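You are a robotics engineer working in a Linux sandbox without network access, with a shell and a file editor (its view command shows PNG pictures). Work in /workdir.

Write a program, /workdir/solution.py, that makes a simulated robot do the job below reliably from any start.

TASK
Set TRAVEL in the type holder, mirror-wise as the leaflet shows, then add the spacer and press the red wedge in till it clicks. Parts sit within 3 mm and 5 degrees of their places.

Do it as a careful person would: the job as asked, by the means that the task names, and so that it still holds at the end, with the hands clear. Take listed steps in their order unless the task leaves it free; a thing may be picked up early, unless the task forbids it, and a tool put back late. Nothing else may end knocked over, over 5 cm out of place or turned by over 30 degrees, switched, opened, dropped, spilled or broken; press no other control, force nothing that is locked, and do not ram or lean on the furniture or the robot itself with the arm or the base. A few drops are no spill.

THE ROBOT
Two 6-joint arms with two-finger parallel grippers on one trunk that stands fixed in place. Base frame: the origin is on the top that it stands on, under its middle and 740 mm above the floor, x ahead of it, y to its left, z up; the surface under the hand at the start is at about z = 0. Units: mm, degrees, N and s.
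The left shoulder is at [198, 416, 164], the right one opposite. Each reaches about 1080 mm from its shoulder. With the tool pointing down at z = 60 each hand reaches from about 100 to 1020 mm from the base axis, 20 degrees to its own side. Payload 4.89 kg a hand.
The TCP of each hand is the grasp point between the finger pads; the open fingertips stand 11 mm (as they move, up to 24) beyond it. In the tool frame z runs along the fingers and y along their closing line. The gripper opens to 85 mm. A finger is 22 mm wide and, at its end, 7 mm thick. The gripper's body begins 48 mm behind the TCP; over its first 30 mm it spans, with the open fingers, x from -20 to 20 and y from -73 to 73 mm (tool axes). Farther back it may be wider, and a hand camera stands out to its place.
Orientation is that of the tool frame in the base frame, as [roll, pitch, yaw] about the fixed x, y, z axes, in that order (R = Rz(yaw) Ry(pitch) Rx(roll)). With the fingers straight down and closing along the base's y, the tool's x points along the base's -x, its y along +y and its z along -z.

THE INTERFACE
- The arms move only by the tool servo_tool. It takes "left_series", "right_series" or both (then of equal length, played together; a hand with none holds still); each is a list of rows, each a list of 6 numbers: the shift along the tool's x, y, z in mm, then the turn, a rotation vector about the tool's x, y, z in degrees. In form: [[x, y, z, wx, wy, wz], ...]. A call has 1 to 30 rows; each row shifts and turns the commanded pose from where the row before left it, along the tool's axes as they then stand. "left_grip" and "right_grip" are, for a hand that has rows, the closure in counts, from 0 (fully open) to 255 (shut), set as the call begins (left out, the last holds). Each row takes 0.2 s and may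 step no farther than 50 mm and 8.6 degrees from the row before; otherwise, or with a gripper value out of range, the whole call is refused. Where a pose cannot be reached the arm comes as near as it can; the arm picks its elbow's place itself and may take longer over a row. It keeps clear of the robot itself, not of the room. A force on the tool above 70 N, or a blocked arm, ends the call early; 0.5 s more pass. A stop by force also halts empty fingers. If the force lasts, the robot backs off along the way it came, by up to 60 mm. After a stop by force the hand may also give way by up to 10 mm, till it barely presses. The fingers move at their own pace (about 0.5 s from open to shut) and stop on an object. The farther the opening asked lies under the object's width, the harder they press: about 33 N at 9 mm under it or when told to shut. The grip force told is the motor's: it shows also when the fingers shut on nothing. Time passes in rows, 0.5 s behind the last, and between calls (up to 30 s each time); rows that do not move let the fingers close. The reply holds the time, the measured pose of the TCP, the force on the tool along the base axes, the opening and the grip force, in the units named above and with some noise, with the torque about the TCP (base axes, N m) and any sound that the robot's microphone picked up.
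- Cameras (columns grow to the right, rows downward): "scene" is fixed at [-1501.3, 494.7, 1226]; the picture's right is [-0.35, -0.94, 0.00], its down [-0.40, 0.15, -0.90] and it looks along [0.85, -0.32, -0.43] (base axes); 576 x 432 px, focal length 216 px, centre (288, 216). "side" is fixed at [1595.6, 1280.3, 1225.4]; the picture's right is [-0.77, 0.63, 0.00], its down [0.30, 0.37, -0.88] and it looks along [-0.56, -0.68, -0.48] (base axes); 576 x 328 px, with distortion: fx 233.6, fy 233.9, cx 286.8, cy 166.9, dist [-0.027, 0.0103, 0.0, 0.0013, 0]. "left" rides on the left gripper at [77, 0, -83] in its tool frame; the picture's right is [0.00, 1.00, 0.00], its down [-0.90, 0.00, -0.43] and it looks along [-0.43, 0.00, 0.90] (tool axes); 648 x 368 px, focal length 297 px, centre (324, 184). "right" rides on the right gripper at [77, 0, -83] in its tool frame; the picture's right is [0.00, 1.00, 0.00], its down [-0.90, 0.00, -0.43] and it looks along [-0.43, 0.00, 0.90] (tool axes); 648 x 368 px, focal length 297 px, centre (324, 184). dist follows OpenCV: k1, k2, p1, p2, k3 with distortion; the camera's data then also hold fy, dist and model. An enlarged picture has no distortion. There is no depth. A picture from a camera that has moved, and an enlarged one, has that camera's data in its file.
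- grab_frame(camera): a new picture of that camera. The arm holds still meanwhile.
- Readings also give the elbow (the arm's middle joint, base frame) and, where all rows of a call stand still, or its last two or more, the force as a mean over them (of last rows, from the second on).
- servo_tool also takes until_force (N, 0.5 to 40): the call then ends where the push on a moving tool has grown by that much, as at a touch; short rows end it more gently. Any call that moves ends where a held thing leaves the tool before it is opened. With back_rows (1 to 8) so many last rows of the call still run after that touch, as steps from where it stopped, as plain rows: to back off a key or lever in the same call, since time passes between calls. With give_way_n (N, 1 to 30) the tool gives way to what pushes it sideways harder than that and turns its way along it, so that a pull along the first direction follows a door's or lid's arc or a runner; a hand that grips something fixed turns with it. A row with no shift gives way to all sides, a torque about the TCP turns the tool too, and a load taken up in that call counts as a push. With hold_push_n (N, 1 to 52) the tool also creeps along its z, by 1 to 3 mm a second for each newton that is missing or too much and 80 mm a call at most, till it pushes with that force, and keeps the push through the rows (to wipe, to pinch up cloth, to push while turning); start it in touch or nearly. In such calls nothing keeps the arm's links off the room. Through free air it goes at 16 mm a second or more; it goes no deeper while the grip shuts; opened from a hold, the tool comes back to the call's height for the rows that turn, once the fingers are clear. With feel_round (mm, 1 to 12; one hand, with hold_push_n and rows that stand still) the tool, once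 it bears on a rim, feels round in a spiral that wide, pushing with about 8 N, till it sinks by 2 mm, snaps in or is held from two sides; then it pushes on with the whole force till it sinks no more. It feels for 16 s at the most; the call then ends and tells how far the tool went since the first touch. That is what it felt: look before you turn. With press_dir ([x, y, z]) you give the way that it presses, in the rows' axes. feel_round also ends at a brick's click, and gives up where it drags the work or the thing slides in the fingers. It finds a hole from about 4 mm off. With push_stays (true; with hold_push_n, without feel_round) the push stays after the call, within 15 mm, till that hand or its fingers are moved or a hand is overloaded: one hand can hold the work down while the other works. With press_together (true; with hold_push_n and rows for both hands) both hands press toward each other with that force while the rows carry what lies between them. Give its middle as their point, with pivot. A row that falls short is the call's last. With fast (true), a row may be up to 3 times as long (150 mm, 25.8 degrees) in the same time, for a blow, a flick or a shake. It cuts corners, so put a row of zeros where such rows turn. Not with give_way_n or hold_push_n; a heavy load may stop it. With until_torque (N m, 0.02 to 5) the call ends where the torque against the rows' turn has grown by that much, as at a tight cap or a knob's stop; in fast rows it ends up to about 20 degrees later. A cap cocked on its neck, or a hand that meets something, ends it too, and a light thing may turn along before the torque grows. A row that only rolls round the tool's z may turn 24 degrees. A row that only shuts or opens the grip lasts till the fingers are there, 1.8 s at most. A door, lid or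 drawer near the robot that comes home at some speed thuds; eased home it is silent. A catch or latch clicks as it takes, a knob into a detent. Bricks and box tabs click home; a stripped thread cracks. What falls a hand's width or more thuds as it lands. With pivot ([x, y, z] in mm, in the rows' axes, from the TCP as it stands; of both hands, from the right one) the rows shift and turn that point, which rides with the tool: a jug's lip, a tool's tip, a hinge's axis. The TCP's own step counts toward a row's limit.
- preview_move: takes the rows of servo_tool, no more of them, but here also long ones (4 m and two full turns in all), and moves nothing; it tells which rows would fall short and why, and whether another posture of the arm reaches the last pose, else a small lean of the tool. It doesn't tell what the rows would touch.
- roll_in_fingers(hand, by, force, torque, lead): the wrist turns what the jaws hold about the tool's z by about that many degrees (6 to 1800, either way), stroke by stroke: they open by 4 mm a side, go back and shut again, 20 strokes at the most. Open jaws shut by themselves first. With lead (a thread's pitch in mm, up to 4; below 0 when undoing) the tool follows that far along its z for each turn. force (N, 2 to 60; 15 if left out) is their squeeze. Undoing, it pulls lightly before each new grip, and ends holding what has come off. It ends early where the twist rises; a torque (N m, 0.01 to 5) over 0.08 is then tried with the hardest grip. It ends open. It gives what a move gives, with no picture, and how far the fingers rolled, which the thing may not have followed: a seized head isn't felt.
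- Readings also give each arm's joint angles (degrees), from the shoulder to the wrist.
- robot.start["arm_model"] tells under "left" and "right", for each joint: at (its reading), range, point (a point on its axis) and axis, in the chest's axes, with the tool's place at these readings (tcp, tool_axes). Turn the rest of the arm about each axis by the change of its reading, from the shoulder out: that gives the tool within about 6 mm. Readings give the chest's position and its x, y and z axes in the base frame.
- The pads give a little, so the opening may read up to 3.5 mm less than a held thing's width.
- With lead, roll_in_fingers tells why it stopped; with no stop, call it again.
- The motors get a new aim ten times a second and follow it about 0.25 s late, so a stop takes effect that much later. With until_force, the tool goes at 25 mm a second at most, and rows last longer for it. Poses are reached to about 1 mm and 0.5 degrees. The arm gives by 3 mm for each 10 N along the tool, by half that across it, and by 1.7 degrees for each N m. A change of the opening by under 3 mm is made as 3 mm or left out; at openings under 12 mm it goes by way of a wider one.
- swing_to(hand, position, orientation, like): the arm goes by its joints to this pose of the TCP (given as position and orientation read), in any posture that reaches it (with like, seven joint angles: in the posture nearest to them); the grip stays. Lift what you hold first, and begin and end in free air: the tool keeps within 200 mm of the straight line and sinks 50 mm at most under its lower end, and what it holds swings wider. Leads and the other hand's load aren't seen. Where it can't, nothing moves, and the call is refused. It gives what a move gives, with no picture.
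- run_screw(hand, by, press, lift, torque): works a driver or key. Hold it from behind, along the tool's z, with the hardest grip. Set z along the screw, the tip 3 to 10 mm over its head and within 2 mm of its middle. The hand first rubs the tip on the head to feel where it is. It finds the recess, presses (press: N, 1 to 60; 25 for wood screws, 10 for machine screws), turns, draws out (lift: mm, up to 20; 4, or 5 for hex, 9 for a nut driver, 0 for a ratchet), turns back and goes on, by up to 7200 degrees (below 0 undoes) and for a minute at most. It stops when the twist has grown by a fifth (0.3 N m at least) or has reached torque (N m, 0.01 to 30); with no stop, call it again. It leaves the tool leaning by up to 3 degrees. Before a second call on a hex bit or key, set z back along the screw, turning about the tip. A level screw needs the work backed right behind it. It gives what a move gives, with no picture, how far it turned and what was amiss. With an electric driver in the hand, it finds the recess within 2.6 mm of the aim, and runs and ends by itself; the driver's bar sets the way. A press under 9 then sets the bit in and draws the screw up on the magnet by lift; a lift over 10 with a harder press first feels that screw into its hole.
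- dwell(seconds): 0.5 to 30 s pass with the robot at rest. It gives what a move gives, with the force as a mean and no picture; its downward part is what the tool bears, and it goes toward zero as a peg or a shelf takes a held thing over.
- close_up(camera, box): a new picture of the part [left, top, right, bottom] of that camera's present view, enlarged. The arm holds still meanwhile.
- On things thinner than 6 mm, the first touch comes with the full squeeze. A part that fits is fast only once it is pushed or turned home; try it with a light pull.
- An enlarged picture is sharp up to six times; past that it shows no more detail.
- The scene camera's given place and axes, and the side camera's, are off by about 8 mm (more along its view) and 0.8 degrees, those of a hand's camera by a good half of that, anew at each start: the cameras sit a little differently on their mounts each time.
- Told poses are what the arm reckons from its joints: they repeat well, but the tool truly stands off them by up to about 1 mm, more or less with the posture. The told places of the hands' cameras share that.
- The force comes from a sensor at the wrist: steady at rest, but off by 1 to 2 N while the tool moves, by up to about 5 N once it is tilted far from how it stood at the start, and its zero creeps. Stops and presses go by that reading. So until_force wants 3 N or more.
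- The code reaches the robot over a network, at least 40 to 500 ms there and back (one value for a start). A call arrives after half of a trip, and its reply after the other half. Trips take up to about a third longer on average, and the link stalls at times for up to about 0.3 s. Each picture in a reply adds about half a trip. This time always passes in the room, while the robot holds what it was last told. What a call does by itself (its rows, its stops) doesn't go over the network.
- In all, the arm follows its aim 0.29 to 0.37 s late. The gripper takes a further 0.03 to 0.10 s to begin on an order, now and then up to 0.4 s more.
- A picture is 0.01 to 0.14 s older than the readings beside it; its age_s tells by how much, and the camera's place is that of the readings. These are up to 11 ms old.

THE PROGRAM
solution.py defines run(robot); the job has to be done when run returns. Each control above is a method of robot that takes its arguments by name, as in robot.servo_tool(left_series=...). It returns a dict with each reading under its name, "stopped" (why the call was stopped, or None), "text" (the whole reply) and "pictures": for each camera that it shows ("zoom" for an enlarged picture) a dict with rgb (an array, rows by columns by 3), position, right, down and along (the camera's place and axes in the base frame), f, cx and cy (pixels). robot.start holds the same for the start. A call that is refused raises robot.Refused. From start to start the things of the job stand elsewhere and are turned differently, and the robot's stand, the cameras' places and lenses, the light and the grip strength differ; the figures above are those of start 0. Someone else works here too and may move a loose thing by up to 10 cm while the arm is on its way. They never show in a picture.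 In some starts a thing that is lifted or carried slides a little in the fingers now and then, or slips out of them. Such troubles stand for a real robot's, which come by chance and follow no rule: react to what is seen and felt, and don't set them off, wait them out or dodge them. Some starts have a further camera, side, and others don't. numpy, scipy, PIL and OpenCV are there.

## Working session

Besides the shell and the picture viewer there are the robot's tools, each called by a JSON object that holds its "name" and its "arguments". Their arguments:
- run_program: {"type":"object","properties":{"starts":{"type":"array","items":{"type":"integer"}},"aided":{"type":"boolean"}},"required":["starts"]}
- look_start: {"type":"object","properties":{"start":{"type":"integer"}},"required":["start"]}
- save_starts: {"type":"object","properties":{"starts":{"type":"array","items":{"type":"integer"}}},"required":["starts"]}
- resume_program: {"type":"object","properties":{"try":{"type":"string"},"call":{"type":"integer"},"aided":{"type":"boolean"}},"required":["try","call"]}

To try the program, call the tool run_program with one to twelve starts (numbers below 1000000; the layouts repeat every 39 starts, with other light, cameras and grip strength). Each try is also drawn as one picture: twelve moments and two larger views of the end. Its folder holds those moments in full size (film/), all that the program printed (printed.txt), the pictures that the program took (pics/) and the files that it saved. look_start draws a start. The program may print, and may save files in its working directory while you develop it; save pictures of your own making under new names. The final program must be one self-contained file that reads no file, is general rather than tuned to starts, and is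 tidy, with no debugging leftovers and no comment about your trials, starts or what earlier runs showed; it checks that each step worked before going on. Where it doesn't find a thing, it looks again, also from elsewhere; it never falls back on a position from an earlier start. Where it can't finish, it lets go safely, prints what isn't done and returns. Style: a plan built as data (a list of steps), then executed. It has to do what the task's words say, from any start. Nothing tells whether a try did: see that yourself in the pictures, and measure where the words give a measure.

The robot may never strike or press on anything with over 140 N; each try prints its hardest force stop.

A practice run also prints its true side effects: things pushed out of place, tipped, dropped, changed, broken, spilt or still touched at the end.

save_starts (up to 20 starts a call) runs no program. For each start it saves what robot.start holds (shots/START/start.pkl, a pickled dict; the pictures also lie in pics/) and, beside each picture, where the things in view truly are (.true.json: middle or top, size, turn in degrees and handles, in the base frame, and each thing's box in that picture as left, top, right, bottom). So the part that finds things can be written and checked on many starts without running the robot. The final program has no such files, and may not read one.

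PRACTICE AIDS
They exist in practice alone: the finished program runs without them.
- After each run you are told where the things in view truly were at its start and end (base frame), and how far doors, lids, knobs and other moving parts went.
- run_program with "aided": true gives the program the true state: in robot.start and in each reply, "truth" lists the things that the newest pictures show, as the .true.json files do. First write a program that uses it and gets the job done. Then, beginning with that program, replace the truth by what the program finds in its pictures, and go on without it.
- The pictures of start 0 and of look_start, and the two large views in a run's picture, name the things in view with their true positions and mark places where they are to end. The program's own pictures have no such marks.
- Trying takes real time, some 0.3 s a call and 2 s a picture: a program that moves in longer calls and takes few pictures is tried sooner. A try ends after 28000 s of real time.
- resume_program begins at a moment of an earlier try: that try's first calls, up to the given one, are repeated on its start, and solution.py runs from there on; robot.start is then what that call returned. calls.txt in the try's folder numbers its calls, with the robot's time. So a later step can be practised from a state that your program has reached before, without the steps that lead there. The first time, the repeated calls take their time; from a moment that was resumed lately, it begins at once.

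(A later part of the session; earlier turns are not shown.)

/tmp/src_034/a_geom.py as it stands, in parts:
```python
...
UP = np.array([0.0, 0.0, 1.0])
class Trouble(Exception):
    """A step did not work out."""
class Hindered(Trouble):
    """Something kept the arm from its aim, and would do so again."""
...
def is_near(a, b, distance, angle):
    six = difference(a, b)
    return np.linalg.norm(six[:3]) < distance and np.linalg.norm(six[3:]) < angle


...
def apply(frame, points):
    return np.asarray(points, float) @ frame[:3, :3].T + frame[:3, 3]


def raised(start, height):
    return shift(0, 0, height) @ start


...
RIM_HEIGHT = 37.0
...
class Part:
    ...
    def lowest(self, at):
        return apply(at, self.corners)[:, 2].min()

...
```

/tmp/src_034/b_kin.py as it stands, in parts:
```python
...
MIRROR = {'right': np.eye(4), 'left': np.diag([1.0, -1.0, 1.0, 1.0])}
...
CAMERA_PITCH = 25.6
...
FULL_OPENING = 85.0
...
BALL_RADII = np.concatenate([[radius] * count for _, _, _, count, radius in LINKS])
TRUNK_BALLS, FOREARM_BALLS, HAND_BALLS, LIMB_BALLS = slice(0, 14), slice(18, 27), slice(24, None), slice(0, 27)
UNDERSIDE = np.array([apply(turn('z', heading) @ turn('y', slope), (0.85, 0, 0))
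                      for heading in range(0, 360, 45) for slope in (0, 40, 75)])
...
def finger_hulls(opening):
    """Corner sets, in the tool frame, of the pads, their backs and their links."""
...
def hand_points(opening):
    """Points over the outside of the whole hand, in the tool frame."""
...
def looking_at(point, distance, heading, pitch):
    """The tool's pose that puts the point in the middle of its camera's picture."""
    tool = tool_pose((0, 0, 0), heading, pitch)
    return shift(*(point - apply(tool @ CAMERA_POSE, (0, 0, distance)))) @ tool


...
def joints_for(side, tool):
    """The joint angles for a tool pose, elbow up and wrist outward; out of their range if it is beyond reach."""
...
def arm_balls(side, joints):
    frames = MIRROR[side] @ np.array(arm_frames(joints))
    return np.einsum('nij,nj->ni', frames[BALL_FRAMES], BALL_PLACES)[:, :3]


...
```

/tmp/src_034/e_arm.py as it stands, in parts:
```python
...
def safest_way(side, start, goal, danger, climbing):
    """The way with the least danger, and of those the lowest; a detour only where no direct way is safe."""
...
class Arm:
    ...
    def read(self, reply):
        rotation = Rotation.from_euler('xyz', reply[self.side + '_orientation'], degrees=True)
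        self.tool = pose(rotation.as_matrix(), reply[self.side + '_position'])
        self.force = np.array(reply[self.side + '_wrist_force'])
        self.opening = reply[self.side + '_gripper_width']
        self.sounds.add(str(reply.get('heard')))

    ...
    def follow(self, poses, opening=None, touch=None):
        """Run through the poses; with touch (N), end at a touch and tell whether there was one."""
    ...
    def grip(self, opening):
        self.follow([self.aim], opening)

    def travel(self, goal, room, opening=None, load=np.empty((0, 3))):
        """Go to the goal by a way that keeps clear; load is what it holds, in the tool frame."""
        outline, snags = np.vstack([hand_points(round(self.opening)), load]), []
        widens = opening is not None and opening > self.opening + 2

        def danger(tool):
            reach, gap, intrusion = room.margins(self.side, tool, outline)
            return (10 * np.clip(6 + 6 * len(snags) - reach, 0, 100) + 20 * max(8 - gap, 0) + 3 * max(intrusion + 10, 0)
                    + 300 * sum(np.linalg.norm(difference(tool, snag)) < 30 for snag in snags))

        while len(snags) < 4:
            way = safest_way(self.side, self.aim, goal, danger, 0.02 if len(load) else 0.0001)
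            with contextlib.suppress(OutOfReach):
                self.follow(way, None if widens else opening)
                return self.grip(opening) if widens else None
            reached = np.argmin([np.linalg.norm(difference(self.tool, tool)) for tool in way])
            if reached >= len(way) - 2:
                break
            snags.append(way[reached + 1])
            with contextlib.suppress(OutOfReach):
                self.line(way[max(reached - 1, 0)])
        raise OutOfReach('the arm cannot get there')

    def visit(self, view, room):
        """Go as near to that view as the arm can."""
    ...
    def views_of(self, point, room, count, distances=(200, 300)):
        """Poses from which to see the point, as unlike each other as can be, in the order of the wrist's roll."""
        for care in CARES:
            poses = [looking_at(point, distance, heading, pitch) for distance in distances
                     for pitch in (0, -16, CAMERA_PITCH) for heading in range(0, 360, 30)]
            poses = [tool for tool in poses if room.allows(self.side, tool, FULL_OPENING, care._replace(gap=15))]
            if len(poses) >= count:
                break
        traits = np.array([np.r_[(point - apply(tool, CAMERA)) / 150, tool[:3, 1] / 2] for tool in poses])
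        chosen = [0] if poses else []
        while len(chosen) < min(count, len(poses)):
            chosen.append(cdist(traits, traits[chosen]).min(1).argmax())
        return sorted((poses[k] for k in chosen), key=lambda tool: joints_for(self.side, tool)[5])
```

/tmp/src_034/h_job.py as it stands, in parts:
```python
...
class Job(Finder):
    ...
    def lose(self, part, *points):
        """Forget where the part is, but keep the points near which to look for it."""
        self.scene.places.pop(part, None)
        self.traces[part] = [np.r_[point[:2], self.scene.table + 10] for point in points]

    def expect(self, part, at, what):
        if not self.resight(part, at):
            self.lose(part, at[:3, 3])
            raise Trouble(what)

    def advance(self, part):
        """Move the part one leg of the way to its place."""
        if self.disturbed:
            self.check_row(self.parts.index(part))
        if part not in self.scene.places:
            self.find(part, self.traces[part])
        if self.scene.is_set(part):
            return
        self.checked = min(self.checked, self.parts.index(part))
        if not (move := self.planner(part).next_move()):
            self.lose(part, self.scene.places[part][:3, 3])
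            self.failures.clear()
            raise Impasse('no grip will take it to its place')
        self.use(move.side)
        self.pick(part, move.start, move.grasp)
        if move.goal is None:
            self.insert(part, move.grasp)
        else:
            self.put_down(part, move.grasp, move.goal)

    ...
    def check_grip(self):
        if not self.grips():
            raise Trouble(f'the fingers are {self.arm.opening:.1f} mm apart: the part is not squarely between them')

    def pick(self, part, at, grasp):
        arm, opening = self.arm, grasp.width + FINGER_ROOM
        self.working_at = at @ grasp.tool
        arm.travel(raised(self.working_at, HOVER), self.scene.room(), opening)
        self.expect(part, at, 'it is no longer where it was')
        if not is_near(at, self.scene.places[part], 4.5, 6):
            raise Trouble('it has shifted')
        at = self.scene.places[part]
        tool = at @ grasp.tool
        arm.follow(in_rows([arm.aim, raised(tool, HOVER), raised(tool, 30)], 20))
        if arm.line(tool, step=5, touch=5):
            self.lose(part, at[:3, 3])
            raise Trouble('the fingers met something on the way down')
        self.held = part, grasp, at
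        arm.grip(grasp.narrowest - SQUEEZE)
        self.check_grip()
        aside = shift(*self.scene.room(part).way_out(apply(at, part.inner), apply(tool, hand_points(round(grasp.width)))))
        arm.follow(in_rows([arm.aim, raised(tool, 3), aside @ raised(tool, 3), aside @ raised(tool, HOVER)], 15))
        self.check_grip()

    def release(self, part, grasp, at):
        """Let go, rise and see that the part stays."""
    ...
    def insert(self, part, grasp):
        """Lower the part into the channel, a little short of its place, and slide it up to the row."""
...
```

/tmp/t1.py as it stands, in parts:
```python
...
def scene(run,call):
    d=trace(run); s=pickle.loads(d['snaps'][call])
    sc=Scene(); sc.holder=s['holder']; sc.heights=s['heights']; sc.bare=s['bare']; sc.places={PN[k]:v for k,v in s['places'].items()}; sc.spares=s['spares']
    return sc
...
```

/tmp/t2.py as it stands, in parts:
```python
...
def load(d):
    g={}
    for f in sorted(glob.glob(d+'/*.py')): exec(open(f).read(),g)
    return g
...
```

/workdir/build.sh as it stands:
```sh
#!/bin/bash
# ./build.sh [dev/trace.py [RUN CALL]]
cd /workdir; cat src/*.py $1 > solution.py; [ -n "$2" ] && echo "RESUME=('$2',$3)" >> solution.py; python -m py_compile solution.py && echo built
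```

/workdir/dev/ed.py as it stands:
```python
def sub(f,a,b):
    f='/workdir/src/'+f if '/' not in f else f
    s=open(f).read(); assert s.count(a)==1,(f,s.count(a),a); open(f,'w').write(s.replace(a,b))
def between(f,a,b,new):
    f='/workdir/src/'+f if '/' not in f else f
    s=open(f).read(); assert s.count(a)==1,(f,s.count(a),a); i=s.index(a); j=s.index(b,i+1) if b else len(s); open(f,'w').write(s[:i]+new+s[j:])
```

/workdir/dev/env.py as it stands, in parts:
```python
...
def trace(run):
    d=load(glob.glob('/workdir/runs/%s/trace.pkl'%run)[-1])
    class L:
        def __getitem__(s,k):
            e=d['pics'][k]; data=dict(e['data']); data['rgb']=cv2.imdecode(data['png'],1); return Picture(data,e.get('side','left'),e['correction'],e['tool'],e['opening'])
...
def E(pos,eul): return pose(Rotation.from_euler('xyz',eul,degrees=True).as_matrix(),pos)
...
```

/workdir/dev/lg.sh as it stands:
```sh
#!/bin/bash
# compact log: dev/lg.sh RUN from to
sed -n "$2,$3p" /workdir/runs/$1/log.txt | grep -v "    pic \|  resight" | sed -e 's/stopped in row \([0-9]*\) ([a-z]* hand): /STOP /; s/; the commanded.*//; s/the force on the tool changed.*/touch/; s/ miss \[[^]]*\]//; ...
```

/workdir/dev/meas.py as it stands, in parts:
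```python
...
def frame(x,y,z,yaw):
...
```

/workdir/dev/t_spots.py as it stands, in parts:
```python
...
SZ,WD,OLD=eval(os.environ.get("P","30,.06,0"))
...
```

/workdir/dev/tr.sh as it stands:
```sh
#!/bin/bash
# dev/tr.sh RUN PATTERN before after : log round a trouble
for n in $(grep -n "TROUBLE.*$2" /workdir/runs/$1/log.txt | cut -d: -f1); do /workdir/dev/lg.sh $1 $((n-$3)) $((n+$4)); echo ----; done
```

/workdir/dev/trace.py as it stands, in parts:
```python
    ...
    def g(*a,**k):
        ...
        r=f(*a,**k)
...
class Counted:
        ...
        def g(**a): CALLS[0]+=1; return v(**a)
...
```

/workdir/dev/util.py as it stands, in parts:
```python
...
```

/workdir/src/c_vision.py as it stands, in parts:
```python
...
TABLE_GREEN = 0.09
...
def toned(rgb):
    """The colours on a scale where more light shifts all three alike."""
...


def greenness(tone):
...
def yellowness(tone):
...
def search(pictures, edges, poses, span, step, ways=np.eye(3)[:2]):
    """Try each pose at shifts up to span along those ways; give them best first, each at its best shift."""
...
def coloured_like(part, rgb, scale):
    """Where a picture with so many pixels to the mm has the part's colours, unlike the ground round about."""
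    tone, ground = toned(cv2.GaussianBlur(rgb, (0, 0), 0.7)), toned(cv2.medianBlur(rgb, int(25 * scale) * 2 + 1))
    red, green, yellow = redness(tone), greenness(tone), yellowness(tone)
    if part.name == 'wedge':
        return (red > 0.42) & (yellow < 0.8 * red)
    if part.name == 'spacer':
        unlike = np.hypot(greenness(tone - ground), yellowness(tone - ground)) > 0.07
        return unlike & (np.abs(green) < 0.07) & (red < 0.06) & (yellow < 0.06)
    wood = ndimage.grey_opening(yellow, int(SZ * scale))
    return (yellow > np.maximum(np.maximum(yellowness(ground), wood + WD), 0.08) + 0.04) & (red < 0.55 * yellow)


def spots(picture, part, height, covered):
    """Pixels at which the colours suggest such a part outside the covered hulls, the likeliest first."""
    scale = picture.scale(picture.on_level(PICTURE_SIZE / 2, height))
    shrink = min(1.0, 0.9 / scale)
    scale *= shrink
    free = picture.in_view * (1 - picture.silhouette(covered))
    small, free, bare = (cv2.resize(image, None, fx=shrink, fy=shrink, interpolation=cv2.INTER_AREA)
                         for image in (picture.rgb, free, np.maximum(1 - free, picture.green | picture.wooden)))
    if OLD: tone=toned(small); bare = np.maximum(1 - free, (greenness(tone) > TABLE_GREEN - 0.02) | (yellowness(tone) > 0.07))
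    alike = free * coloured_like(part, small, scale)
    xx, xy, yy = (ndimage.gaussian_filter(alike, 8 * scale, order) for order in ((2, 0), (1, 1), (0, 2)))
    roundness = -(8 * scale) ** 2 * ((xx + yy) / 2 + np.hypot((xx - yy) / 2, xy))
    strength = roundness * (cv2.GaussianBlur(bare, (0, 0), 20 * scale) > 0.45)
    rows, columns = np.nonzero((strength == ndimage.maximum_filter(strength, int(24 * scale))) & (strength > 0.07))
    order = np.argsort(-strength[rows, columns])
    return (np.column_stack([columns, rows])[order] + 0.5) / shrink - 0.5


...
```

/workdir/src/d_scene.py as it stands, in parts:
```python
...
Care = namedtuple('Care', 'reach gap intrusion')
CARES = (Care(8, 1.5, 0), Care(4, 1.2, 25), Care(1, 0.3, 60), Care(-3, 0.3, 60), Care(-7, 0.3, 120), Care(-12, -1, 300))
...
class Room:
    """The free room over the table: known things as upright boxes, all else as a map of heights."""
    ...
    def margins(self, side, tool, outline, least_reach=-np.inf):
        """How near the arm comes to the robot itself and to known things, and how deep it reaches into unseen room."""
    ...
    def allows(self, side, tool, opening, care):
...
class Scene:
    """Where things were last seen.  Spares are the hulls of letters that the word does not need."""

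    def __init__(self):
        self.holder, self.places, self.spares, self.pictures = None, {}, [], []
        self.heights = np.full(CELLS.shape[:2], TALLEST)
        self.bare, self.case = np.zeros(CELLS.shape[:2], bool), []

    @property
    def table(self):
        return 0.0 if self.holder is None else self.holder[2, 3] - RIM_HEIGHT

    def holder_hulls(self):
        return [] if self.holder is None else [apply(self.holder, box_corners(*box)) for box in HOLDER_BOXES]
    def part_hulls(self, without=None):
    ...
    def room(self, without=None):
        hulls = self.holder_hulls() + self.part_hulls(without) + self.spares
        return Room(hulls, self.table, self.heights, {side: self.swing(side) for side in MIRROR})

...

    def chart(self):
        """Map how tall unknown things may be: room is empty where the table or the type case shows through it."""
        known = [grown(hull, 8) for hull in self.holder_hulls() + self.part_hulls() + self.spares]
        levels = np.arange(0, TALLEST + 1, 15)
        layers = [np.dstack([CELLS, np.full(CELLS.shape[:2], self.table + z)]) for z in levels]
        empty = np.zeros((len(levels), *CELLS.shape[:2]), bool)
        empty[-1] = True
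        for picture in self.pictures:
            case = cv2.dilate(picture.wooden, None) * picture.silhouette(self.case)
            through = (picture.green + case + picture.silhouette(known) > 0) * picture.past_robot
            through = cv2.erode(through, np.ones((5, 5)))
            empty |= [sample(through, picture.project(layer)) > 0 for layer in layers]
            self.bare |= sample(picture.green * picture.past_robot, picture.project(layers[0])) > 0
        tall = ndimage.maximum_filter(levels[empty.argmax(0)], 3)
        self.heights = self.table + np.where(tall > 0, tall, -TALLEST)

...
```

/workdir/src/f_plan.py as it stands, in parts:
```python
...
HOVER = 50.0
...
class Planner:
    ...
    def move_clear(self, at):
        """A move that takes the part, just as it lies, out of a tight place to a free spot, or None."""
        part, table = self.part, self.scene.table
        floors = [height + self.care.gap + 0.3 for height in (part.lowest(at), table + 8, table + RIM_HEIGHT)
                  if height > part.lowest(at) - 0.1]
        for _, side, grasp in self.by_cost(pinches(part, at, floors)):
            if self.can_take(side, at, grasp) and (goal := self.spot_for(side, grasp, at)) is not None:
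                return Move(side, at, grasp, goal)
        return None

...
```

```bash
cd /workdir; P=20,.06,0 python dev/t_spots.py; cat > /tmp/e.py <<'EOF'
import sys; sys.path.insert(0,'dev')
from ed import *
f='c_vision.py'
sub(f,'''    wood = ndimage.grey_opening(yellow, int(SZ * scale))
    return (yellow > np.maximum(np.maximum(yellowness(ground), wood + WD), 0.08) + 0.04) & (red < 0.55 * yellow)
''','''    wood = ndimage.grey_opening(yellow, int(24 * scale))
    return (yellow > np.maximum(yellowness(ground), 0.08) + 0.04) & (yellow > wood + 0.1) & (red < 0.55 * yellow)
''')
sub(f,'''    if OLD: tone=toned(small); bare = np.maximum(1 - free, (greenness(tone) > TABLE_GREEN - 0.02) | (yellowness(tone) > 0.07))
''','')
EOF
python /tmp/e.py; python dev/t_spots.py
cat > dev/t_views.py <<'EOF'
exec(open('/workdir/dev/env.py').read())
def count(side,room,point,care,distances=(200,300)):
    poses = [looking_at(point, distance, heading, pitch) for distance in distances for pitch in (0, -16, CAMERA_PITCH) for heading in range(0, 360, 30)]
    return sum(room.allows(side,t,FULL_OPENING,care) for t in poses)
for f in sorted(glob.glob('/workdir/runs/035*/trace.pkl')):
    run=f.split('/')[-2]; d=trace(run); snaps=[pickle.loads(d['snaps'][c]) for c in sorted(d['snaps'])]
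    s=next(s for s in snaps if s['flat']['surveyed'])
    sc=Scene(); sc.holder=s['holder']; sc.pictures=[d['P'][k] for k in snaps[1]['pictures'][:-4]]; sc.chart(); early=sc.room()
    sc.spares,sc.heights,sc.bare=s['spares'],s['heights'],s['bare']; sc.places={PN[k]:v for k,v in s['places'].items()}; room=sc.room()
    c=Care(8,15,0); H=sc.holder[:3,3]
    print(run,'early',count('left',early,H,c),'holder',[count(x,room,H,c) for x in MIRROR],'parts',[[count(x,room,a[:3,3]+10*UP,c) for a in sc.places.values()] for x in ('left','right')])
EOF
python dev/t_views.py
```

```text
('drop', 'letter') 60 first 55 top3 57 top20 57
('drop', 'spacer') 19 first 15 top3 15 top20 15
('drop', 'wedge') 40 first 38 top3 38 top20 38
('survey', 'letter') 627 first 63 top3 184 top20 517
('survey', 'spacer') 129 first 98 top3 117 top20 118
('survey', 'wedge') 98 first 96 top3 97 top20 97
('drop', 'letter') 60 first 54 top3 57 top20 57
('drop', 'spacer') 19 first 15 top3 15 top20 15
('drop', 'wedge') 40 first 38 top3 38 top20 38
('survey', 'letter') 627 first 61 top3 182 top20 512
('survey', 'spacer') 129 first 98 top3 117 top20 118
('survey', 'wedge') 98 first 96 top3 97 top20 97
035_start40 early 44 holder [0, np.int64(53)] parts [[np.int64(55), np.int64(61), np.int64(65), np.int64(61), np.int64(57), np.int64(58), np.int64(40), np.int64(54)], [0, 0, 0, 0, 0, 0, 0, 0]]
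035_start44 early 53 holder [0, np.int64(59)] parts [[np.int64(59), np.int64(62), np.int64(60), np.int64(65), np.int64(54), np.int64(55), np.int64(59), np.int64(36)], [0, 0, 0, 0, 0, 0, 0, 0]]
035_start48 early 50 holder [np.int64(44), np.int64(50)] parts [[np.int64(62), np.int64(64), np.int64(57), np.int64(59), np.int64(52), np.int64(63), np.int64(25), np.int64(67)], [0, 0, 0, 0, np.int64(6), 0, np.int64(44), np.int64(68)]]
035_start58 early 33 holder [np.int64(28), np.int64(34)] parts [[np.int64(61), np.int64(65), np.int64(56), np.int64(63), np.int64(43), np.int64(66), np.int64(10), np.int64(53)], [0, 0, 0, 0, 0, 0, np.int64(7), np.int64(52)]]
035_start61 early 41 holder [np.int64(44), np.int64(41)] parts [[np.int64(48), np.int64(60), np.int64(53), np.int64(41), np.int64(52), np.int64(42), np.int64(43), np.int64(60)], [np.int64(0), 0, 0, np.int64(4), 0, np.int64(10), np.int64(58), np.int64(64)]]
035_start62 early 35 holder [np.int64(35), np.int64(35)] parts [[np.int64(46), np.int64(40), np.int64(55), np.int64(58), np.int64(53), np.int64(22), np.int64(56), np.int64(22)], [0, np.int64(0), 0, 0, 0, np.int64(1), np.int64(62), np.int64(45)]]
035_start63 early 14 holder [np.int64(19), np.int64(14)] parts [[np.int64(59), np.int64(53), np.int64(49), np.int64(38), np.int64(56), np.int64(28), np.int64(56), np.int64(56)], [0, 0, 0, 0, 0, np.int64(0), np.int64(61), np.int64(58)]]
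035_start64 early 26 holder [np.int64(29), np.int64(26)] parts [[np.int64(57), np.int64(39), np.int64(51), np.int64(27), np.int64(43), np.int64(20), np.int64(65), np.int64(36)], [0, np.int64(0), 0, np.int64(1), np.int64(1), np.int64(8), np.int64(63), np.int64(53)]]
035_start66 early 24 holder [np.int64(24), np.int64(24)] parts [[np.int64(63), np.int64(61), np.int64(65), np.int64(65), np.int64(64), np.int64(52), np.int64(15), np.int64(15)], [0, 0, 0, 0, 0, 0, np.int64(24), np.int64(10)]]
035_start68 early 34 holder [np.int64(35), np.int64(34)] parts [[np.int64(59), np.int64(64), np.int64(63), np.int64(63), np.int64(57), np.int64(48), np.int64(57), np.int64(17)], [0, 0, 0, 0, 0, np.int64(2), np.int64(64), np.int64(33)]]
035_start74 early 60 holder [0, np.int64(62)] parts [[np.int64(61), np.int64(51), np.int64(64), np.int64(66), np.int64(58), np.int64(50), np.int64(51), np.int64(12)], [0, 0, 0, 0, 0, 0, 0, 0]]
035_start76 early 16 holder [np.int64(19), np.int64(18)] parts [[np.int64(54), np.int64(30), np.int64(21), np.int64(47), np.int64(56), np.int64(60), np.int64(64), np.int64(66)], [0, np.int64(32), np.int64(39), np.int64(0), 0, 0, 0, 0]]
```

```bash
cd /workdir; cat > /tmp/e.py <<'EOF'
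import sys; sys.path.insert(0,'dev')
from ed import *
f='e_arm.py'
between(f,'''        for care in CARES:
            poses = [looking_at(''','''        traits =''','''        views = [looking_at(point, distance, heading, pitch) for distance in distances
                 for pitch in (0, -16, CAMERA_PITCH) for heading in range(0, 360, 30)]
        for care in CARES:
            poses = [tool for tool in views if room.allows(self.side, tool, FULL_OPENING, Care(care.reach, 15, 0))]
            if len(poses) >= count:
                break
''')
between(f,'''    def travel(self''','''            reached = np.argmin''','''    def travel(self, goal, room, opening=None, load=np.empty((0, 3))):
        """Go to the goal by a way that keeps clear; load is what it holds, in the tool frame.

        Where the way has to lead through room that was not seen to be empty, the arm feels its way.
        """
        outline, snags = np.vstack([hand_points(round(self.opening)), load]), []
        widens = opening is not None and opening > self.opening + 2

        def danger(tool):
            reach, gap, intrusion = room.margins(self.side, tool, outline)
            return (10 * np.clip(6 + 6 * len(snags) - reach, 0, 100) + 20 * max(8 - gap, 0)
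                    + 3 * max(intrusion + 10, 0) + 300 * sum(is_near(tool, snag, 25, 25) for snag in snags))

        def is_unseen(tool):
            return room.margins(self.side, tool, outline).intrusion > 0

        while len(snags) < 4:
            way = safest_way(self.side, self.aim, goal, danger, 0.02 if len(load) else 0.0001)
            with contextlib.suppress(OutOfReach):
                for unseen, stretch in itertools.groupby(way, is_unseen):
                    if self.follow(list(stretch), None if widens else opening, touch=10 if unseen else None):
                        raise Hindered('the hand met something on its way')
                return self.grip(opening) if widens else None
''')
f='d_scene.py'
sub(f,'''    """Where things were last seen.  Spares are the hulls of letters that the word does not need."""
''','''    """Where things were last seen.

    Spares are the hulls of letters that the word does not need, bumps those of things that the fingers came down on.
    """
''')
sub(f,"self.holder, self.places, self.spares, self.pictures = None, {}, [], []","self.holder, self.places, self.spares, self.bumps, self.pictures = None, {}, [], [], []")
sub(f,"self.part_hulls(without) + self.spares\n        return Room","self.part_hulls(without) + self.spares + self.bumps\n        return Room")
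sub(f,'''    def chart(self):''','''    def note_bump(self, pads, ceiling):
        """One of the pads has come down on something; if that is lower than the ceiling, keep it in mind."""
        height = np.vstack(pads)[:, 2].min()
        if height < ceiling:
            self.bumps += [np.minimum(pad, (np.inf, np.inf, height)) for pad in pads]

    def chart(self):''')
f='f_plan.py'
sub(f,'''        floors = [height + self.care.gap + 0.3 for height in (part.lowest(at), table + 8, table + RIM_HEIGHT)
                  if height > part.lowest(at) - 0.1]
''','''        heights = {part.lowest(at), table + 8, table + RIM_HEIGHT, *(bump[:, 2].max() for bump in self.scene.bumps)}
        floors = [height + self.care.gap + 0.3 for height in sorted(heights) if height > part.lowest(at) - 0.1]
''')
f='h_job.py'
sub(f,'''            self.lose(part, at[:3, 3])
            raise Trouble('the fingers met something on the way down')
        self.held = part, grasp, at
''','''            pads = [apply(arm.tool, pad) for pad in finger_hulls(opening)[::3]]
            self.scene.note_bump(pads, apply(at, part.corners)[:, 2].max() - 4)
            self.lose(part, at[:3, 3])
            raise Trouble('the fingers met something on the way down')
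        self.held = part, grasp, at
''')
sub(f,'''aside @ raised(tool, HOVER)], 15))
        self.check_grip()
''','''aside @ raised(tool, HOVER)], 15))
        self.check_grip()
        self.scene.bumps.clear()
''')
sub(f,'''            self.failures.clear()
''','''            self.failures, self.scene.bumps = [], []
''')
EOF
python /tmp/e.py; cat dev/t_plan.py | head -30; python - <<'EOF'
import pickle
d=pickle.load(open('/workdir/runs/035_start40/trace.pkl','rb')); print(sorted(d['snaps'])[:40])
EOF
```

```text
exec(open('/workdir/dev/t_map.py').read().split("if __name__=='__main__':\n  for")[0])
for run in sys.argv[1:]:
    sc=remap(run); t=time.time()
    for part in PS:
        P=Planner(sc,part,'left',[])
        try:
            mv=P.next_move(); print(run,part.name,CARES.index(P.care),mv.side,'direct' if mv.goal is None else mv.goal[:2,3].round(),[(s,int(g.cost),round(P.room.margins(s,raised(sc.holder@part.place@g.tool,50),hand_points(25)).reach)) for _,s,g in P.settings[:3]],'%.1f'%(time.time()-t))
        except Trouble as e: print(run,part.name,e)
        sc.places[part]=sc.holder@part.place
[0, 23, 74, 90, 99, 273, 274, 436, 437, 597, 598, 784, 785, 1027, 1028, 1218, 1219, 1337, 1338, 1374, 1391, 1406, 1421, 1436, 1451, 1454, 1462, 1496, 1509, 1518, 1545, 1546, 1571, 1572, 1597, 1598, 1624, 1625, 1650, 1651]
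```

```bash
cd /workdir; ./build.sh dev/trace.py 035_start40 99; sed -n 97,101p runs/035_start40/calls.txt
```

```text
built
97 166.9 s servo_tool
98 168.0 s servo_tool
99 169.1 s servo_tool
100 175.9 s servo_tool
101 178.8 s servo_tool
```

{"name": "resume_program", "arguments": {"try": "035_start40", "call": 99, "aided": true}}

```text
start 40: the program ran to its end; ended at 1103 s after 476 calls; force stops 0; side effects: none; picture: runs/036_start40/film.png
truly, at the start (base frame, mm): brass letter t type middle [357.0, 439.0, 17.0], turned -106.0 degrees; brass letter r type middle [364.0, 306.0, 17.0], turned 74.0 degrees; brass letter a type middle [440.0, 415.0, 17.0], turned 74.0 degrees; brass letter v type middle [346.0, 399.0, 17.0], turned -106.0 degrees; brass letter e type middle [428.0, 375.0, 17.0], turned -106.0 degrees; brass letter l type middle [398.0, 427.0, 17.0], turned -16.0 degrees; red locking wedge middle [168.0, 180.0, 4.0], turned 29.0 degrees; brass letter n type middle [387.0, 387.0, 17.0], turned -106.0 degrees; type case middle [381.0, 367.0, 6.0], turned -106.0 degrees; brass letter f type middle [417.0, 335.0, 17.0], turned -106.0 degrees; brass letter p type middle [375.0, 347.0, 17.0], turned -106.0 degrees; brass letter w type middle [334.0, 358.0, 17.0], turned 74.0 degrees; brass letter k type middle [405.0, 294.0, 17.0], turned -16.0 degrees
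truly, at the end (base frame, mm): brass letter t type middle [219.0, 120.0, 38.0], turned -135.0 degrees; brass letter r type middle [230.0, 131.0, 38.0], turned -135.0 degrees; brass letter a type middle [242.0, 143.0, 38.0], turned -135.0 degrees; brass letter v type middle [253.0, 155.0, 38.0], turned -135.0 degrees; brass letter e type middle [264.0, 165.0, 38.0], turned -135.0 degrees; brass letter l type middle [275.0, 176.0, 38.0], turned -135.0 degrees; steel spacer middle [284.0, 185.0, 36.0], turned -135.0 degrees; red locking wedge middle [294.0, 195.0, 37.0], turned -135.0 degrees; foil stamp leaflet middle [460.0, 90.0, 133.0], turned -136.0 degrees; brass letter k type middle [421.0, 280.0, 17.0], turned -61.0 degrees; brass letter w type middle [334.0, 358.0, 17.0], turned 74.0 degrees; type case middle [381.0, 367.0, 6.0], turned -106.0 degrees; brass letter n type middle [387.0, 387.0, 17.0], turned -106.0 degrees; passport cover middle [103.0, -124.0, 5.0], turned -139.0 degrees; foil order slip middle [187.0, -216.0, 0.0], turned -141.0 degrees
set the R: it has shifted
set the R: stopped in row 3 (left hand): the arm was blocked (forearm on something outside); the commanded pose is now the measured one
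set the R: it did not stay as it was put
set the A: it stopped 10 mm above the bottom of the channel
set the V: stopped in row 6 (left hand): the held thing left the tool; the commanded pose is now the measured one
set the L: stopped in row 12 (left hand): the held thing left the tool; the commanded pose is now the measured one
set the L: stopped in row 6 (left hand): the held thing left the tool; the commanded pose is now the measured one
set the L: stopped in row 12 (left hand): the held thing left the tool; the commanded pose is now the measured one
set the L: stopped in row 21 (left hand): the held thing left the tool; the commanded pose is now the measured one
TRAVEL is set and the wedge has clicked in.
172 pics 1079s cpu 303 rss 488
```

```bash
cd /workdir; n=$(grep -n "TROUBLE.*as it was put" runs/036_start40/log.txt | head -1 | cut -d: -f1); dev/lg.sh 036_start40 1 $((n+25)) | grep -v "send left [0-9]* open 85" | cut -c1-200
```

```text
 101.5 STEP set the R call 99
 101.5 advance R
 101.5 find R [[363.2 303.1 9.94],[364.63 306.79 9.94]]
 105.7 send left 30 -> [399.7 322.1 173.4][-179.9 0.1 87.4] F [0.6 -0.2 -0.6] w 24.0 
 107.5 send left 11 -> [409.1 328.7 196.2][180 0 30] F [0.6 -0.1 -1.2] w 24.0 
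 111.7 hints pic18 R -> [[0.94,[354.09 287.77 8.22]],[0.29,[431.89 255.88 16.74]],[0.17,[339.49 479.71 16.74]]]
 111.7 inspect R [354.09 287.77 8.22]
 125.3 confirms pic23 R Fit([358.1 300 13.1][101.7 90 0 ] 0.90 315) leg 0.00 True 
 125.3 read_letters pic28
 129.6 next_move -> [left,[358.1 300 13.1][101.7 90 0 ],G([-19.9 0 22.5][180 -60 0] w17 c60),[0 160 -0.1][0 0 180]]
 129.6 pick R [358.1 300 13.1][101.7 90 0 ] G([-19.9 0 22.5][180 -60 0] w17 c60)
 132.2 send left 11 open 25.0 -> [353.9 277.8 82.9][180 29.9 -101.8] F [0.7 0.6 -0.2] w 25.2 
 133.2 confirms pic32 R Fit([358.1 300.4 13 ][79.4 -90 0 ] 0.89 98) leg 0.64 True 
 133.2 TROUBLE set the R it has shifted
 133.2 STEP recover call 122
 133.2 recover 
 134.0 send left 2 -> [353.8 277.7 110.1][180 29.9 -101.8] F [2 0.5 -0.2] w 25.2 
 134.0 STEP set the R call 123
 134.0 advance R
 137.3 next_move -> [left,[358.1 300.4 13 ][79.4 -90 0 ],G([21.2 0 11 ][180 90 0] w17 c0),[184.5 -30.5 8.1][120 -90 0]]
 137.3 pick R [358.1 300.4 13 ][79.4 -90 0 ] G([21.2 0 11 ][180 90 0] w17 c0)
 142.8 send left 30 open 25.0 -> [352 289.1 88.5][178.7 -5.2 110.3] F [1.2 0.5 -0.5] w 25.2 
 144.2 send left 7 open 25.0 -> [356.4 289.1 84 ][-179.9 0 79.3] F [0.7 -0.8 0 ] w 25.2 
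 144.8 confirms pic33 R Fit([358.1 299.8 12.9][79.4 -90 0 ] 1.00 81) leg 0.00 True 
 144.8 confirms pic33 R Fit([358.1 299.8 12.9][79.4 -90 0 ] 1.00 81) leg 0.00 True 
 145.7 send left 3 -> [355.9 289.1 64.6][-179.9 0 79.4] F [1.2 0.1 -0.3] w 25.2 
 147.0 send left 7 {'uf': 5} -> [356.2 289.1 34.3][-179.9 0 79.4] F [0.9 -0.3 -0.3] w 25.2 
 148.1 send left 1 open 5.0 -> [356.2 289.1 34.3][-179.9 0 79.4] F [0.9 -0.4 -0.6] w 16.8 
 149.9 send left 6 -> [355.2 289.1 84.5][179.9 0 79.4] F [0.3 -0.3 -1.2] w 16.8 
 149.9 put_down R G([21.2 0 11 ][180 90 0] w17 c0) [184.5 -30.5 8.1][120 -90 0]
 156.2 send left 30 -> [190.1 -39.9 80 ][-179.9 0 120 ] F [1.2 -0.5 -0.2] w 16.8 
 156.9 held pic34 R 1.00 [-0.12 0.05 -0.02 -0 2.1 -0 ]
 158.1 send left 3 -> [190.2 -40.3 45.5][-179.9 0 120 ] F [1 -0.2 -0.3] w 16.8 
 160.6 send left 10 {'uf': 4} -> [189.9 -39.8 29 ][-179.9 0 120 ] F [1.5 -0.5 0.5] w 16.8 STOP touch
 160.6 release R G([21.2 -0 11 ][180 90 0] w17 c0) [184.5 -30.5 8.1][120 -90 0]
 161.5 send left 1 open 24.0 -> [189.9 -39.7 29 ][-179.9 0 120 ] F [1.2 -0.5 0.1] w 24.0 
 162.4 send left 4 -> [189.9 -40 79.3][-179.9 0 120 ] F [1.2 -0.3 -0.4] w 24.0 
 163.2 confirms pic35 R Fit([184.4 -30.2 8 ][120 -90 0] 0.89 63) leg 0.00 True 
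 163.2 STEP set the R call 137
 163.2 advance R
 163.4 next_move -> [left,[184.5 -30.5 8.1][120 -90 0],G([17.5 0 35.5][180 45 0] w17 c63),[70 170 -0.1][0 0 180]]
 163.4 pick R [184.5 -30.5 8.1][120 -90 0] G([17.5 0 35.5][180 45 0] w17 c63)
 165.5 send left 12 open 25.0 -> [203 -62.8 78.6][179.6 -44.5 120.2] F [1.3 1 0.7] w 24.0 
 166.1 confirms pic36 R Fit([184.3 -30 8.2][119.9 -90 0 ] 1.00 50) leg 0.00 True 
 166.1 confirms pic36 R Fit([184.3 -30 8.2][119.9 -90 0 ] 1.00 50) leg 0.00 True 
 167.6 send left 3 -> [206.2 -67.4 82.9][179.5 -43.3 120.3] F [1.4 0.6 -1.1] w 24.0 STOP the arm was blocked (forearm on something outside)
 167.6 TROUBLE set the R STOP the arm was blocked (forearm on something outside)
 167.6 STEP recover call 140
 167.6 recover 
 168.4 send left 2 -> [206.4 -67.1 109.4][179.5 -43.3 120.3] F [1.3 1.3 -0.4] w 24.0 
 168.4 STEP set the R call 141
 168.4 advance R
 172.0 next_move -> [left,[184.3 -30 8.2][119.9 -90 0 ],G([21.2 0 11 ][180 90 0] w17 c0),[-9.5 165.5 8.1][150 -90 0]]
 172.0 pick R [184.3 -30 8.2][119.9 -90 0 ] G([21.2 0 11 ][180 90 0] w17 c0)
 175.4 send left 12 open 25.0 -> [189.6 -39.6 79.3][-179.9 -0.1 120 ] F [0.2 0.1 0.3] w 24.0 
 175.8 confirms pic37 R Fit([184.4 -30 8.1][120 -90 0] 0.98 77) leg 0.00 True 
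 175.8 confirms pic37 R Fit([184.4 -30 8.1][120 -90 0] 0.98 77) leg 0.00 True 
 176.6 send left 3 -> [189.3 -39.7 59.3][-179.9 -0.1 120 ] F [0.4 -0.3 0.2] w 24.0 
 177.7 send left 7 {'uf': 5} -> [190.1 -39.4 29 ][-179.9 -0.1 120 ] F [1 -0.6 -0.5] w 24.0 
 178.6 send left 1 open 5.0 -> [190.1 -39.4 29.2][-179.8 0.4 120 ] F [1.4 -0.3 -0.1] w 16.8 
 180.4 send left 6 -> [189.4 -39.2 79.6][179.6 -0.1 120 ] F [1.4 -0.5 -1 ] w 16.8 
 180.4 put_down R G([21.2 0 11 ][180 90 0] w17 c0) [-9.5 165.5 8.1][150 -90 0]
 183.7 send left 13 -> [-0.2 160.6 79 ][179.8 0 149.9] F [1 -0.1 -0.5] w 16.8 
 184.2 held pic38 R 0.97 [0.56 -0.14 0.07 -0 2.13 -0 ]
 185.4 send left 3 -> [0 159.2 44.9][-179.8 0 149.9] F [0.2 0.4 -0.7] w 16.8 
 187.5 send left 10 {'uf': 4} -> [0.2 159.3 29.1][-179.8 0 149.9] F [1.9 -0.1 -0.1] w 16.8 STOP touch
 187.5 release R G([21.2 0.1 11 ][180 90 0] w17 c0) [-9.5 165.5 8.1][150 -90 0]
 188.2 send left 1 open 24.0 -> [0.2 159.3 29.1][-179.8 0 149.9] F [1.4 0.1 -0.2] w 24.0 
 188.9 send left 4 -> [0.2 159.6 79 ][-179.7 0 149.9] F [0.5 -0.6 -1.5] w 24.0 
 189.7 confirms pic39 R Fit([-8.9 165 8.1][149.9 -90 0 ] 0.89 63) leg 0.00 True 
 189.7 STEP set the R call 154
 189.7 advance R
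 190.0 next_move -> [left,[-9.5 165.5 8.1][150 -90 0],G([17.5 0 28.5][180 45 0] w17 c45),[70 170 -0.1][0 0 180]]
 190.0 pick R [-9.5 165.5 8.1][150 -90 0] G([17.5 0 28.5][180 45 0] w17 c45)
 192.1 send left 14 open 25.0 -> [14.9 150.8 75.4][179.9 -44.8 150.2] F [1.3 1.2 0.1] w 24.0 
 192.7 confirms pic40 R Fit([-9.1 165.1 8.1][149.9 -90 0 ] 1.00 50) leg 0.00 True 
 192.7 confirms pic40 R Fit([-9.1 165.1 8.1][149.9 -90 0 ] 1.00 50) leg 0.00 True 
 193.5 send left 3 -> [15.3 151.3 55.3][179.4 -45.2 150.5] F [1.8 0.8 0.1] w 24.0 
 194.6 send left 6 {'uf': 5} -> [15.1 150.7 26.1][179.8 -44.9 149.7] F [1.1 0.8 0.6] w 24.0 
 195.5 send left 1 open 5.0 -> [15.2 150.8 26.2][179.8 -44.8 149.7] F [1.3 0.9 0.9] w 16.8 
 197.1 send left 6 -> [15.7 151.1 75.3][179.8 -44.8 150.2] F [1.6 0.4 -0.9] w 16.8 
 197.1 put_down R G([17.5 0 28.5][180 45 0] w17 c45) [70 170 -0.1][0 0 180]
 201.2 send left 19 -> [52.9 170 78.2][-180 44.9 -179.9] F [0.8 -1 -0.5] w 16.8 
 202.0 held pic41 R 0.94 [0.02 -1.27 -0.26 -0 -14.63 -0 ]
 203.3 send left 3 -> [53.1 169.8 44.5][179.9 44.9 180 ] F [1.6 -0.3 -0.4] w 16.8 
 205.5 send left 10 {'uf': 4} -> [52.5 169.7 27.6][179.9 44.9 180 ] F [1.3 0 0.5] w 16.8 STOP touch
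 205.5 release R G([17.5 0 28.5][180 45 0] w17 c45) [70 170 -0.1][0 0 180]
 206.4 send left 1 open 24.0 -> [52.5 169.7 27.6][179.9 44.9 180 ] F [1.1 0 0.1] w 24.0 
 207.2 send left 4 -> [51.8 169.6 77.5][179.9 44.9 180 ] F [0.8 -0.4 -0.6] w 24.0 
 207.7 confirms pic42 R Fit([70.5 170.3 -0.2][0 0 -179.9] 0.91 104) leg 0.00 False 
 208.0 confirms pic42 R Fit([70.5 170.3 -0.2][0 0 -179.9] 0.91 104) leg 0.00 False 
 208.0 lose R [70 170 -0.06]
 208.0 TROUBLE set the R it did not stay as it was put
 208.0 STEP recover call 167
 208.0 recover 
 208.8 send left 3 -> [51.8 169.7 110.5][179.9 44.8 180 ] F [0.9 -0.5 -0.7] w 24.0 
 208.8 STEP set the R call 168
 208.8 advance R
 208.8 find R [[70 170 9.94]]
 212.3 send left 30 -> [107.1 174 173.4][178.3 -12.2 50.5] F [1.3 -0.7 -1 ] w 24.0 
 213.8 send left 12 -> [122.4 170 197.6][179.8 -0.1 0.1] F [0.2 -0.3 -1.2] w 24.0 
 217.9 hints pic43 R -> [[1.00,[70.94 169.92 10.91]],[0.35,[31.03 -94.07 16.74]],[0.23,[100.57 -31.26 16.74]]]
 217.9 inspect R [70.94 169.92 10.91]
```

```bash
cd /workdir; grep -n "TROUBLE\| lose \|pick \|put_down\|inspect" runs/036_start40/log.txt | cut -c1-170 | sed -n 18,80p; dev/tr.sh 036_start40 "above the bottom" 22 8
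```

```text
241: 297.9 put_down A G([-3.2  0.4 37.2][180.   0. 180.] w17 c0) [ 70.  170.   -0.1][ 0.   0.  74.2]
267: 321.4 pick A [ 70.  170.   -0.1][ 0.   0.  74.2] G([-3.2  0.  37.2][180.   0. 180.] w17 c0)
297: 352.9 pick V [346.5 399.    5. ][   0.     0.  -105.8] G([-3.8  0.  37.2][180.   0. 180.] w17 c0)
307: 359.6 TROUBLE set the V stopped in row 6 (left hand): the held thing left the tool; the commanded pose is now the measured one
310: 359.6 lose V [346.9 402.6  92.4] [346.23 399.61   4.88]
324: 371.3 inspect V [351.97 405.    11.08]
342: 392.4 pick V [349.5 401.6   4.9][   0.     0.  -108.7] G([-3.8  0.  37.2][180.   0. 180.] w17 c0)
371: 416.9 pick E [429.2 375.7   4.9][   0.     0.  -105.9] G([-4.2  0.  37.2][180.   0. 180.] w17 c0)
403: 439.7 pick L [399.2 427.7   5. ][  0.    0.  -15.6] G([-4.5  0.  37.2][180.   0. 180.] w17 c0)
415: 449.9 TROUBLE set the L stopped in row 12 (left hand): the held thing left the tool; the commanded pose is now the measured one
418: 449.9 lose L [370.4 307.2  95.6] [399.08 428.36   4.96]
452: 483.4 inspect L [390.19 313.68  16.74]
470: 661.7 pick L [392.9 321.1   8.6][  0.3  35.7 -68.5] G([-7.6  0.  38.3][180.  10. 180.] w17 c10)
480: 683.2 TROUBLE set the L stopped in row 6 (left hand): the held thing left the tool; the commanded pose is now the measured one
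483: 683.2 lose L [392.5 312.   81.8] [392.66 321.22   8.57]
495: 689.9 inspect L [390.11 313.31   7.3 ]
512: 803.3 pick L [386.6 324.   12.1][62.5 90.   0. ] G([-20.6  -3.8   5.1][ 90.  -57.5  90. ] w27 c72)
522: 825.8 put_down L G([-20.6  -3.8   5.1][ 90.  -57.5  90. ] w27 c72) [ 70.  170.    7.1][62.5 90.   0. ]
524: 828.4 TROUBLE set the L stopped in row 12 (left hand): the held thing left the tool; the commanded pose is now the measured one
527: 828.4 lose L [334.1 254.2 109.6] [386.55 323.96  12.04]
553: 840.1 inspect L [430.08 216.76  12.86]
570: 864.5 pick L [430.2 216.4  22.8][180.    0.  -75.4] G([-18.3   0.   -7.3][ 0. 45.  0.] w17 c45)
580: 872.3 put_down L G([-18.3   0.   -7.3][ 0. 45.  0.] w17 c45) [ 59.  170.    7.1][-0. 90.  0.]
582: 876.1 TROUBLE set the L stopped in row 21 (left hand): the held thing left the tool; the commanded pose is now the measured one
585: 876.1 lose L [ 69.7 173.7 110.4] [430.45 216.3   22.85]
599: 886.2 inspect L [-21.83 226.11   8.39]
618: 913.0 pick L [-14.1 218.3   8.4][  90.     0.  -134.5] G([ 0.  20.4  5.5][  0.  75. -90.] w14 c15)
628: 930.3 put_down L G([ 0.  20.4  5.5][  0.  75. -90.] w14 c15) [ 81.  170.    8.4][ 90.   0. -90.]
644: 939.4 pick L [ 81.  170.    8.4][ 90.   0. -90.] G([ 0.  17.1 28.1][180.  45.  90.] w14 c45)
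654: 946.0 put_down L G([ 0.  17.1 28.1][180.  45.  90.] w14 c45) [ 70.  170.   -0.1][  0.   0. 120.]
670: 959.8 pick L [ 71.1 170.3  -0.2][  0.   0. -60.] G([-2.1  0.  38.2][180. -10. 180.] w17 c10)
701: 982.6 pick spacer [97.8 85.1  0.2][  0.    0.  -70.6] G([-5.5  0.  37.2][180.   0. 180.] w17 c0)
751:1011.3 pick wedge [178.8 185.1   1.9][  0.  -77.1  28.7] G([17.9  0.  33.4][180.   38.5   0. ] w17 c39)
760:1018.8 put_down wedge G([17.9  0.  33.4][180.   38.5   0. ] w17 c39) [ 80.  160.   -0.1][  0.   0. 180.]
776:1031.5 pick wedge [ 80.  160.   -0.1][  0.   0. 180.] G([-4.8  0.  37.2][180.   0. 180.] w17 c0)
 267.1 confirms pic58 A Fit([440.5 416.7 4.8][0 0 74.2] 1.00 126) leg 0.82 True 
 267.9 send left 3 -> [438.6 413.7 72.7][-179.7 0.1 -105.8] F [1.5 0.3 -0.6] w 24.0 
 269.2 send left 7 {'uf': 5} -> [439.1 413.8 42.7][179.9 -0.3 -105.8] F [1.2 -0.2 0 ] w 24.0 
 270.3 send left 1 open 5.0 -> [439 413.8 42.8][179.9 -0.2 -105.8] F [0.8 -0.1 0 ] w 16.8 
 272.1 send left 6 -> [440 412.9 92.7][-179.8 0.1 -105.8] F [0.5 -0.1 -1.6] w 16.8 
 272.1 insert A G([-3.2 0 37.2][180 0 180] w17 c0)
 278.4 send left 30 -> [365.9 243 95.2][179.8 -0.2 142 ] F [1.3 0.9 -1.3] w 16.8 
 283.6 send left 26 -> [248.1 147.5 97.8][179.9 -0.2 45.3] F [1.1 -0.8 -1.1] w 16.8 slot [-3.58 0.69 34.66] 
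 284.2 held pic59 A 0.97 [-0.22 -0.41 -1.7 -0 -1.63 -0 ]
 284.3 rim [-0.02 -0.16 0 0 0 0.02]
 285.4 send left 2 -> [248.1 147.3 92.3][179.9 -0.2 45.3] F [1.5 -0.4 -1.4] w 16.8 slot [-3.44 0.42 29.16] 
 287.4 send left 11 {'uf': 5} -> [248 147.6 73.5][180 -0.2 45.3] F [0.9 0.1 -0.4] w 16.8 slot [-3.58 0.07 10.36] STOP touch
 288.4 send left 2 -> [248.2 147.8 76.9][-179.9 0.3 44.8] F [1.7 0.5 -1.1] w 16.8 slot [-3.54 -0.02 13.79] 
 289.6 send left 6 {'uf': 5} -> [248 147.7 73.2][-179.7 0.3 44.8] F [-0.6 1.3 -1.7] w 16.8 slot [-3.33 -0.22 10.09] STOP touch
 290.6 send left 2 -> [248 147.8 78.3][179.4 0 45.3] F [1.3 -0.2 -2.1] w 16.8 slot [-3.6 0.32 15.17] 
 291.8 send left 6 {'uf': 5} -> [247.5 147.9 72.7][179.6 0 45.3] F [0.7 0.1 -1.9] w 16.8 slot [-3.31 -0.23 9.57] STOP touch
 293.0 send left 2 -> [248.7 146.5 77.3][180 -0.2 45.3] F [1.1 0.5 -0.9] w 16.8 slot [-3.3 1.35 14.16] 
 294.1 send left 6 {'uf': 5} -> [249 146.2 74.8][180 -0.2 45.3] F [0.7 -0.2 -0.3] w 16.8 slot [-3.3 1.77 11.66] STOP touch
 295.1 send left 2 -> [247.2 149.1 79 ][-179.9 0.3 44.8] F [1.6 -0.9 -1.2] w 16.8 slot [-3.76 -1.64 15.89] 
 296.6 send left 7 {'uf': 5} -> [247.4 148.7 73.6][179.8 0.2 44.8] F [2.6 -1.1 -1 ] w 16.8 slot [-3.68 -1.03 10.48] STOP touch
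 296.6 TROUBLE set the A it stopped 10 mm above the bottom of the channel
 296.6 STEP recover call 224
 296.6 recover 
 297.9 send left 3 -> [247 149.5 109.5][-179.7 0.1 45.3] F [0.7 0.2 -1.4] w 16.8 
 297.9 put_down A G([-3.2 0.4 37.2][180 0 180] w17 c0) [70 170 -0.1][0 0 74.2]
 304.6 send left 30 -> [112.9 152.8 92.3][179.7 -0.4 -163.5] F [1.7 0.2 -1.5] w 16.8 
 307.5 send left 12 -> [68.2 166.2 85.9][-180 0.1 -105.8] F [1.6 -0.5 -1.7] w 16.8 
 308.1 held pic60 A 0.92 [-0.1 0.28 -0.66 0 -1.18 -0 ]
----
```

```bash
cd /workdir; cat > dev/t_fore.py <<'EOF'
exec(open('/workdir/dev/env.py').read())
import re
def fore(room,side,tool):
    j=joints_for(side,tool); b=arm_balls(side,j); f=(b[FOREARM_BALLS,None]+BALL_RADII[FOREARM_BALLS,None,None]*UNDERSIDE).reshape(-1,3)
    return room.intrusion(f)
for f in sorted(glob.glob('/workdir/runs/03[356]*/trace.pkl')):
    run=f.split('/')[-2]; d=trace(run); snaps=[pickle.loads(d['snaps'][c]) for c in sorted(d['snaps'])]
    s=next((s for s in snaps if s['flat']['surveyed']),None)
    if s is None: continue
    room=Room([],0,s['heights'],dict(left=180,right=180)); out=[]
    for l in open(f.replace('trace.pkl','log.txt')):
        if (g:=re.search(r"send (\w+) .*until_force': [45]\} -> \[([^]]*)\]\[([^]]*)\]",l)):
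            t=E([float(x) for x in g[2].split()],[float(x) for x in g[3].split()]); out.append(int(fore(room,g[1],t)))
    out=np.array(out); print(run,len(out),'>-25:',(out>-25).sum(),'>0:',(out>0).sum(),sorted(set(out[out>-25]//10*10)))
EOF
python dev/t_fore.py
```

```text
033_start0 33 >-25: 15 >0: 12 [np.int64(-10), np.int64(30), np.int64(110)]
033_start1 27 >-25: 3 >0: 2 [np.int64(-10), np.int64(50), np.int64(60)]
033_start10 31 >-25: 6 >0: 6 [np.int64(0), np.int64(10), np.int64(20), np.int64(40), np.int64(60)]
033_start13 33 >-25: 3 >0: 3 [np.int64(10), np.int64(50)]
033_start20 33 >-25: 1 >0: 1 [np.int64(0)]
033_start3 37 >-25: 15 >0: 6 [np.int64(-30), np.int64(-20), np.int64(-10), np.int64(30)]
033_start32 32 >-25: 15 >0: 8 [np.int64(-20), np.int64(-10), np.int64(30), np.int64(90)]
033_start34 37 >-25: 25 >0: 21 [np.int64(-10), np.int64(0), np.int64(10), np.int64(20), np.int64(30), np.int64(40), np.int64(50), np.int64(70)]
033_start36 29 >-25: 14 >0: 7 [np.int64(-20), np.int64(-10), np.int64(30)]
033_start37 27 >-25: 2 >0: 1 [np.int64(-20), np.int64(20)]
033_start38 35 >-25: 4 >0: 4 [np.int64(50), np.int64(60), np.int64(70)]
033_start7 33 >-25: 14 >0: 4 [np.int64(-20), np.int64(-10), np.int64(30), np.int64(50)]
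035_start40 56 >-25: 16 >0: 14 [np.int64(-10), np.int64(0), np.int64(10), np.int64(20), np.int64(50), np.int64(60)]
035_start44 29 >-25: 6 >0: 6 [np.int64(0), np.int64(10), np.int64(60), np.int64(90)]
035_start48 32 >-25: 14 >0: 5 [np.int64(-20), np.int64(-10), np.int64(0), np.int64(20), np.int64(30), np.int64(90)]
035_start58 37 >-25: 13 >0: 13 [np.int64(10), np.int64(30), np.int64(40), np.int64(50), np.int64(60)]
035_start61 31 >-25: 17 >0: 16 [np.int64(-20), np.int64(10), np.int64(20), np.int64(30), np.int64(40), np.int64(50), np.int64(60)]
035_start62 53 >-25: 18 >0: 18 [np.int64(0), np.int64(20), np.int64(30), np.int64(50), np.int64(60), np.int64(140)]
035_start63 44 >-25: 7 >0: 6 [np.int64(0), np.int64(20), np.int64(50)]
035_start64 37 >-25: 17 >0: 11 [np.int64(-30), np.int64(-20), np.int64(-10), np.int64(0), np.int64(20), np.int64(30), np.int64(40), np.int64(50)]
035_start66 41 >-25: 26 >0: 21 [np.int64(-10), np.int64(30), np.int64(40), np.int64(50), np.int64(60), np.int64(70)]
035_start68 38 >-25: 12 >0: 12 [np.int64(20), np.int64(30), np.int64(40), np.int64(50)]
035_start74 35 >-25: 1 >0: 1 [np.int64(110)]
035_start76 46 >-25: 3 >0: 2 [np.int64(-10), np.int64(20), np.int64(30)]
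036_start40 55 >-25: 13 >0: 11 [np.int64(-10), np.int64(0), np.int64(50), np.int64(60), np.int64(70), np.int64(120)]
```

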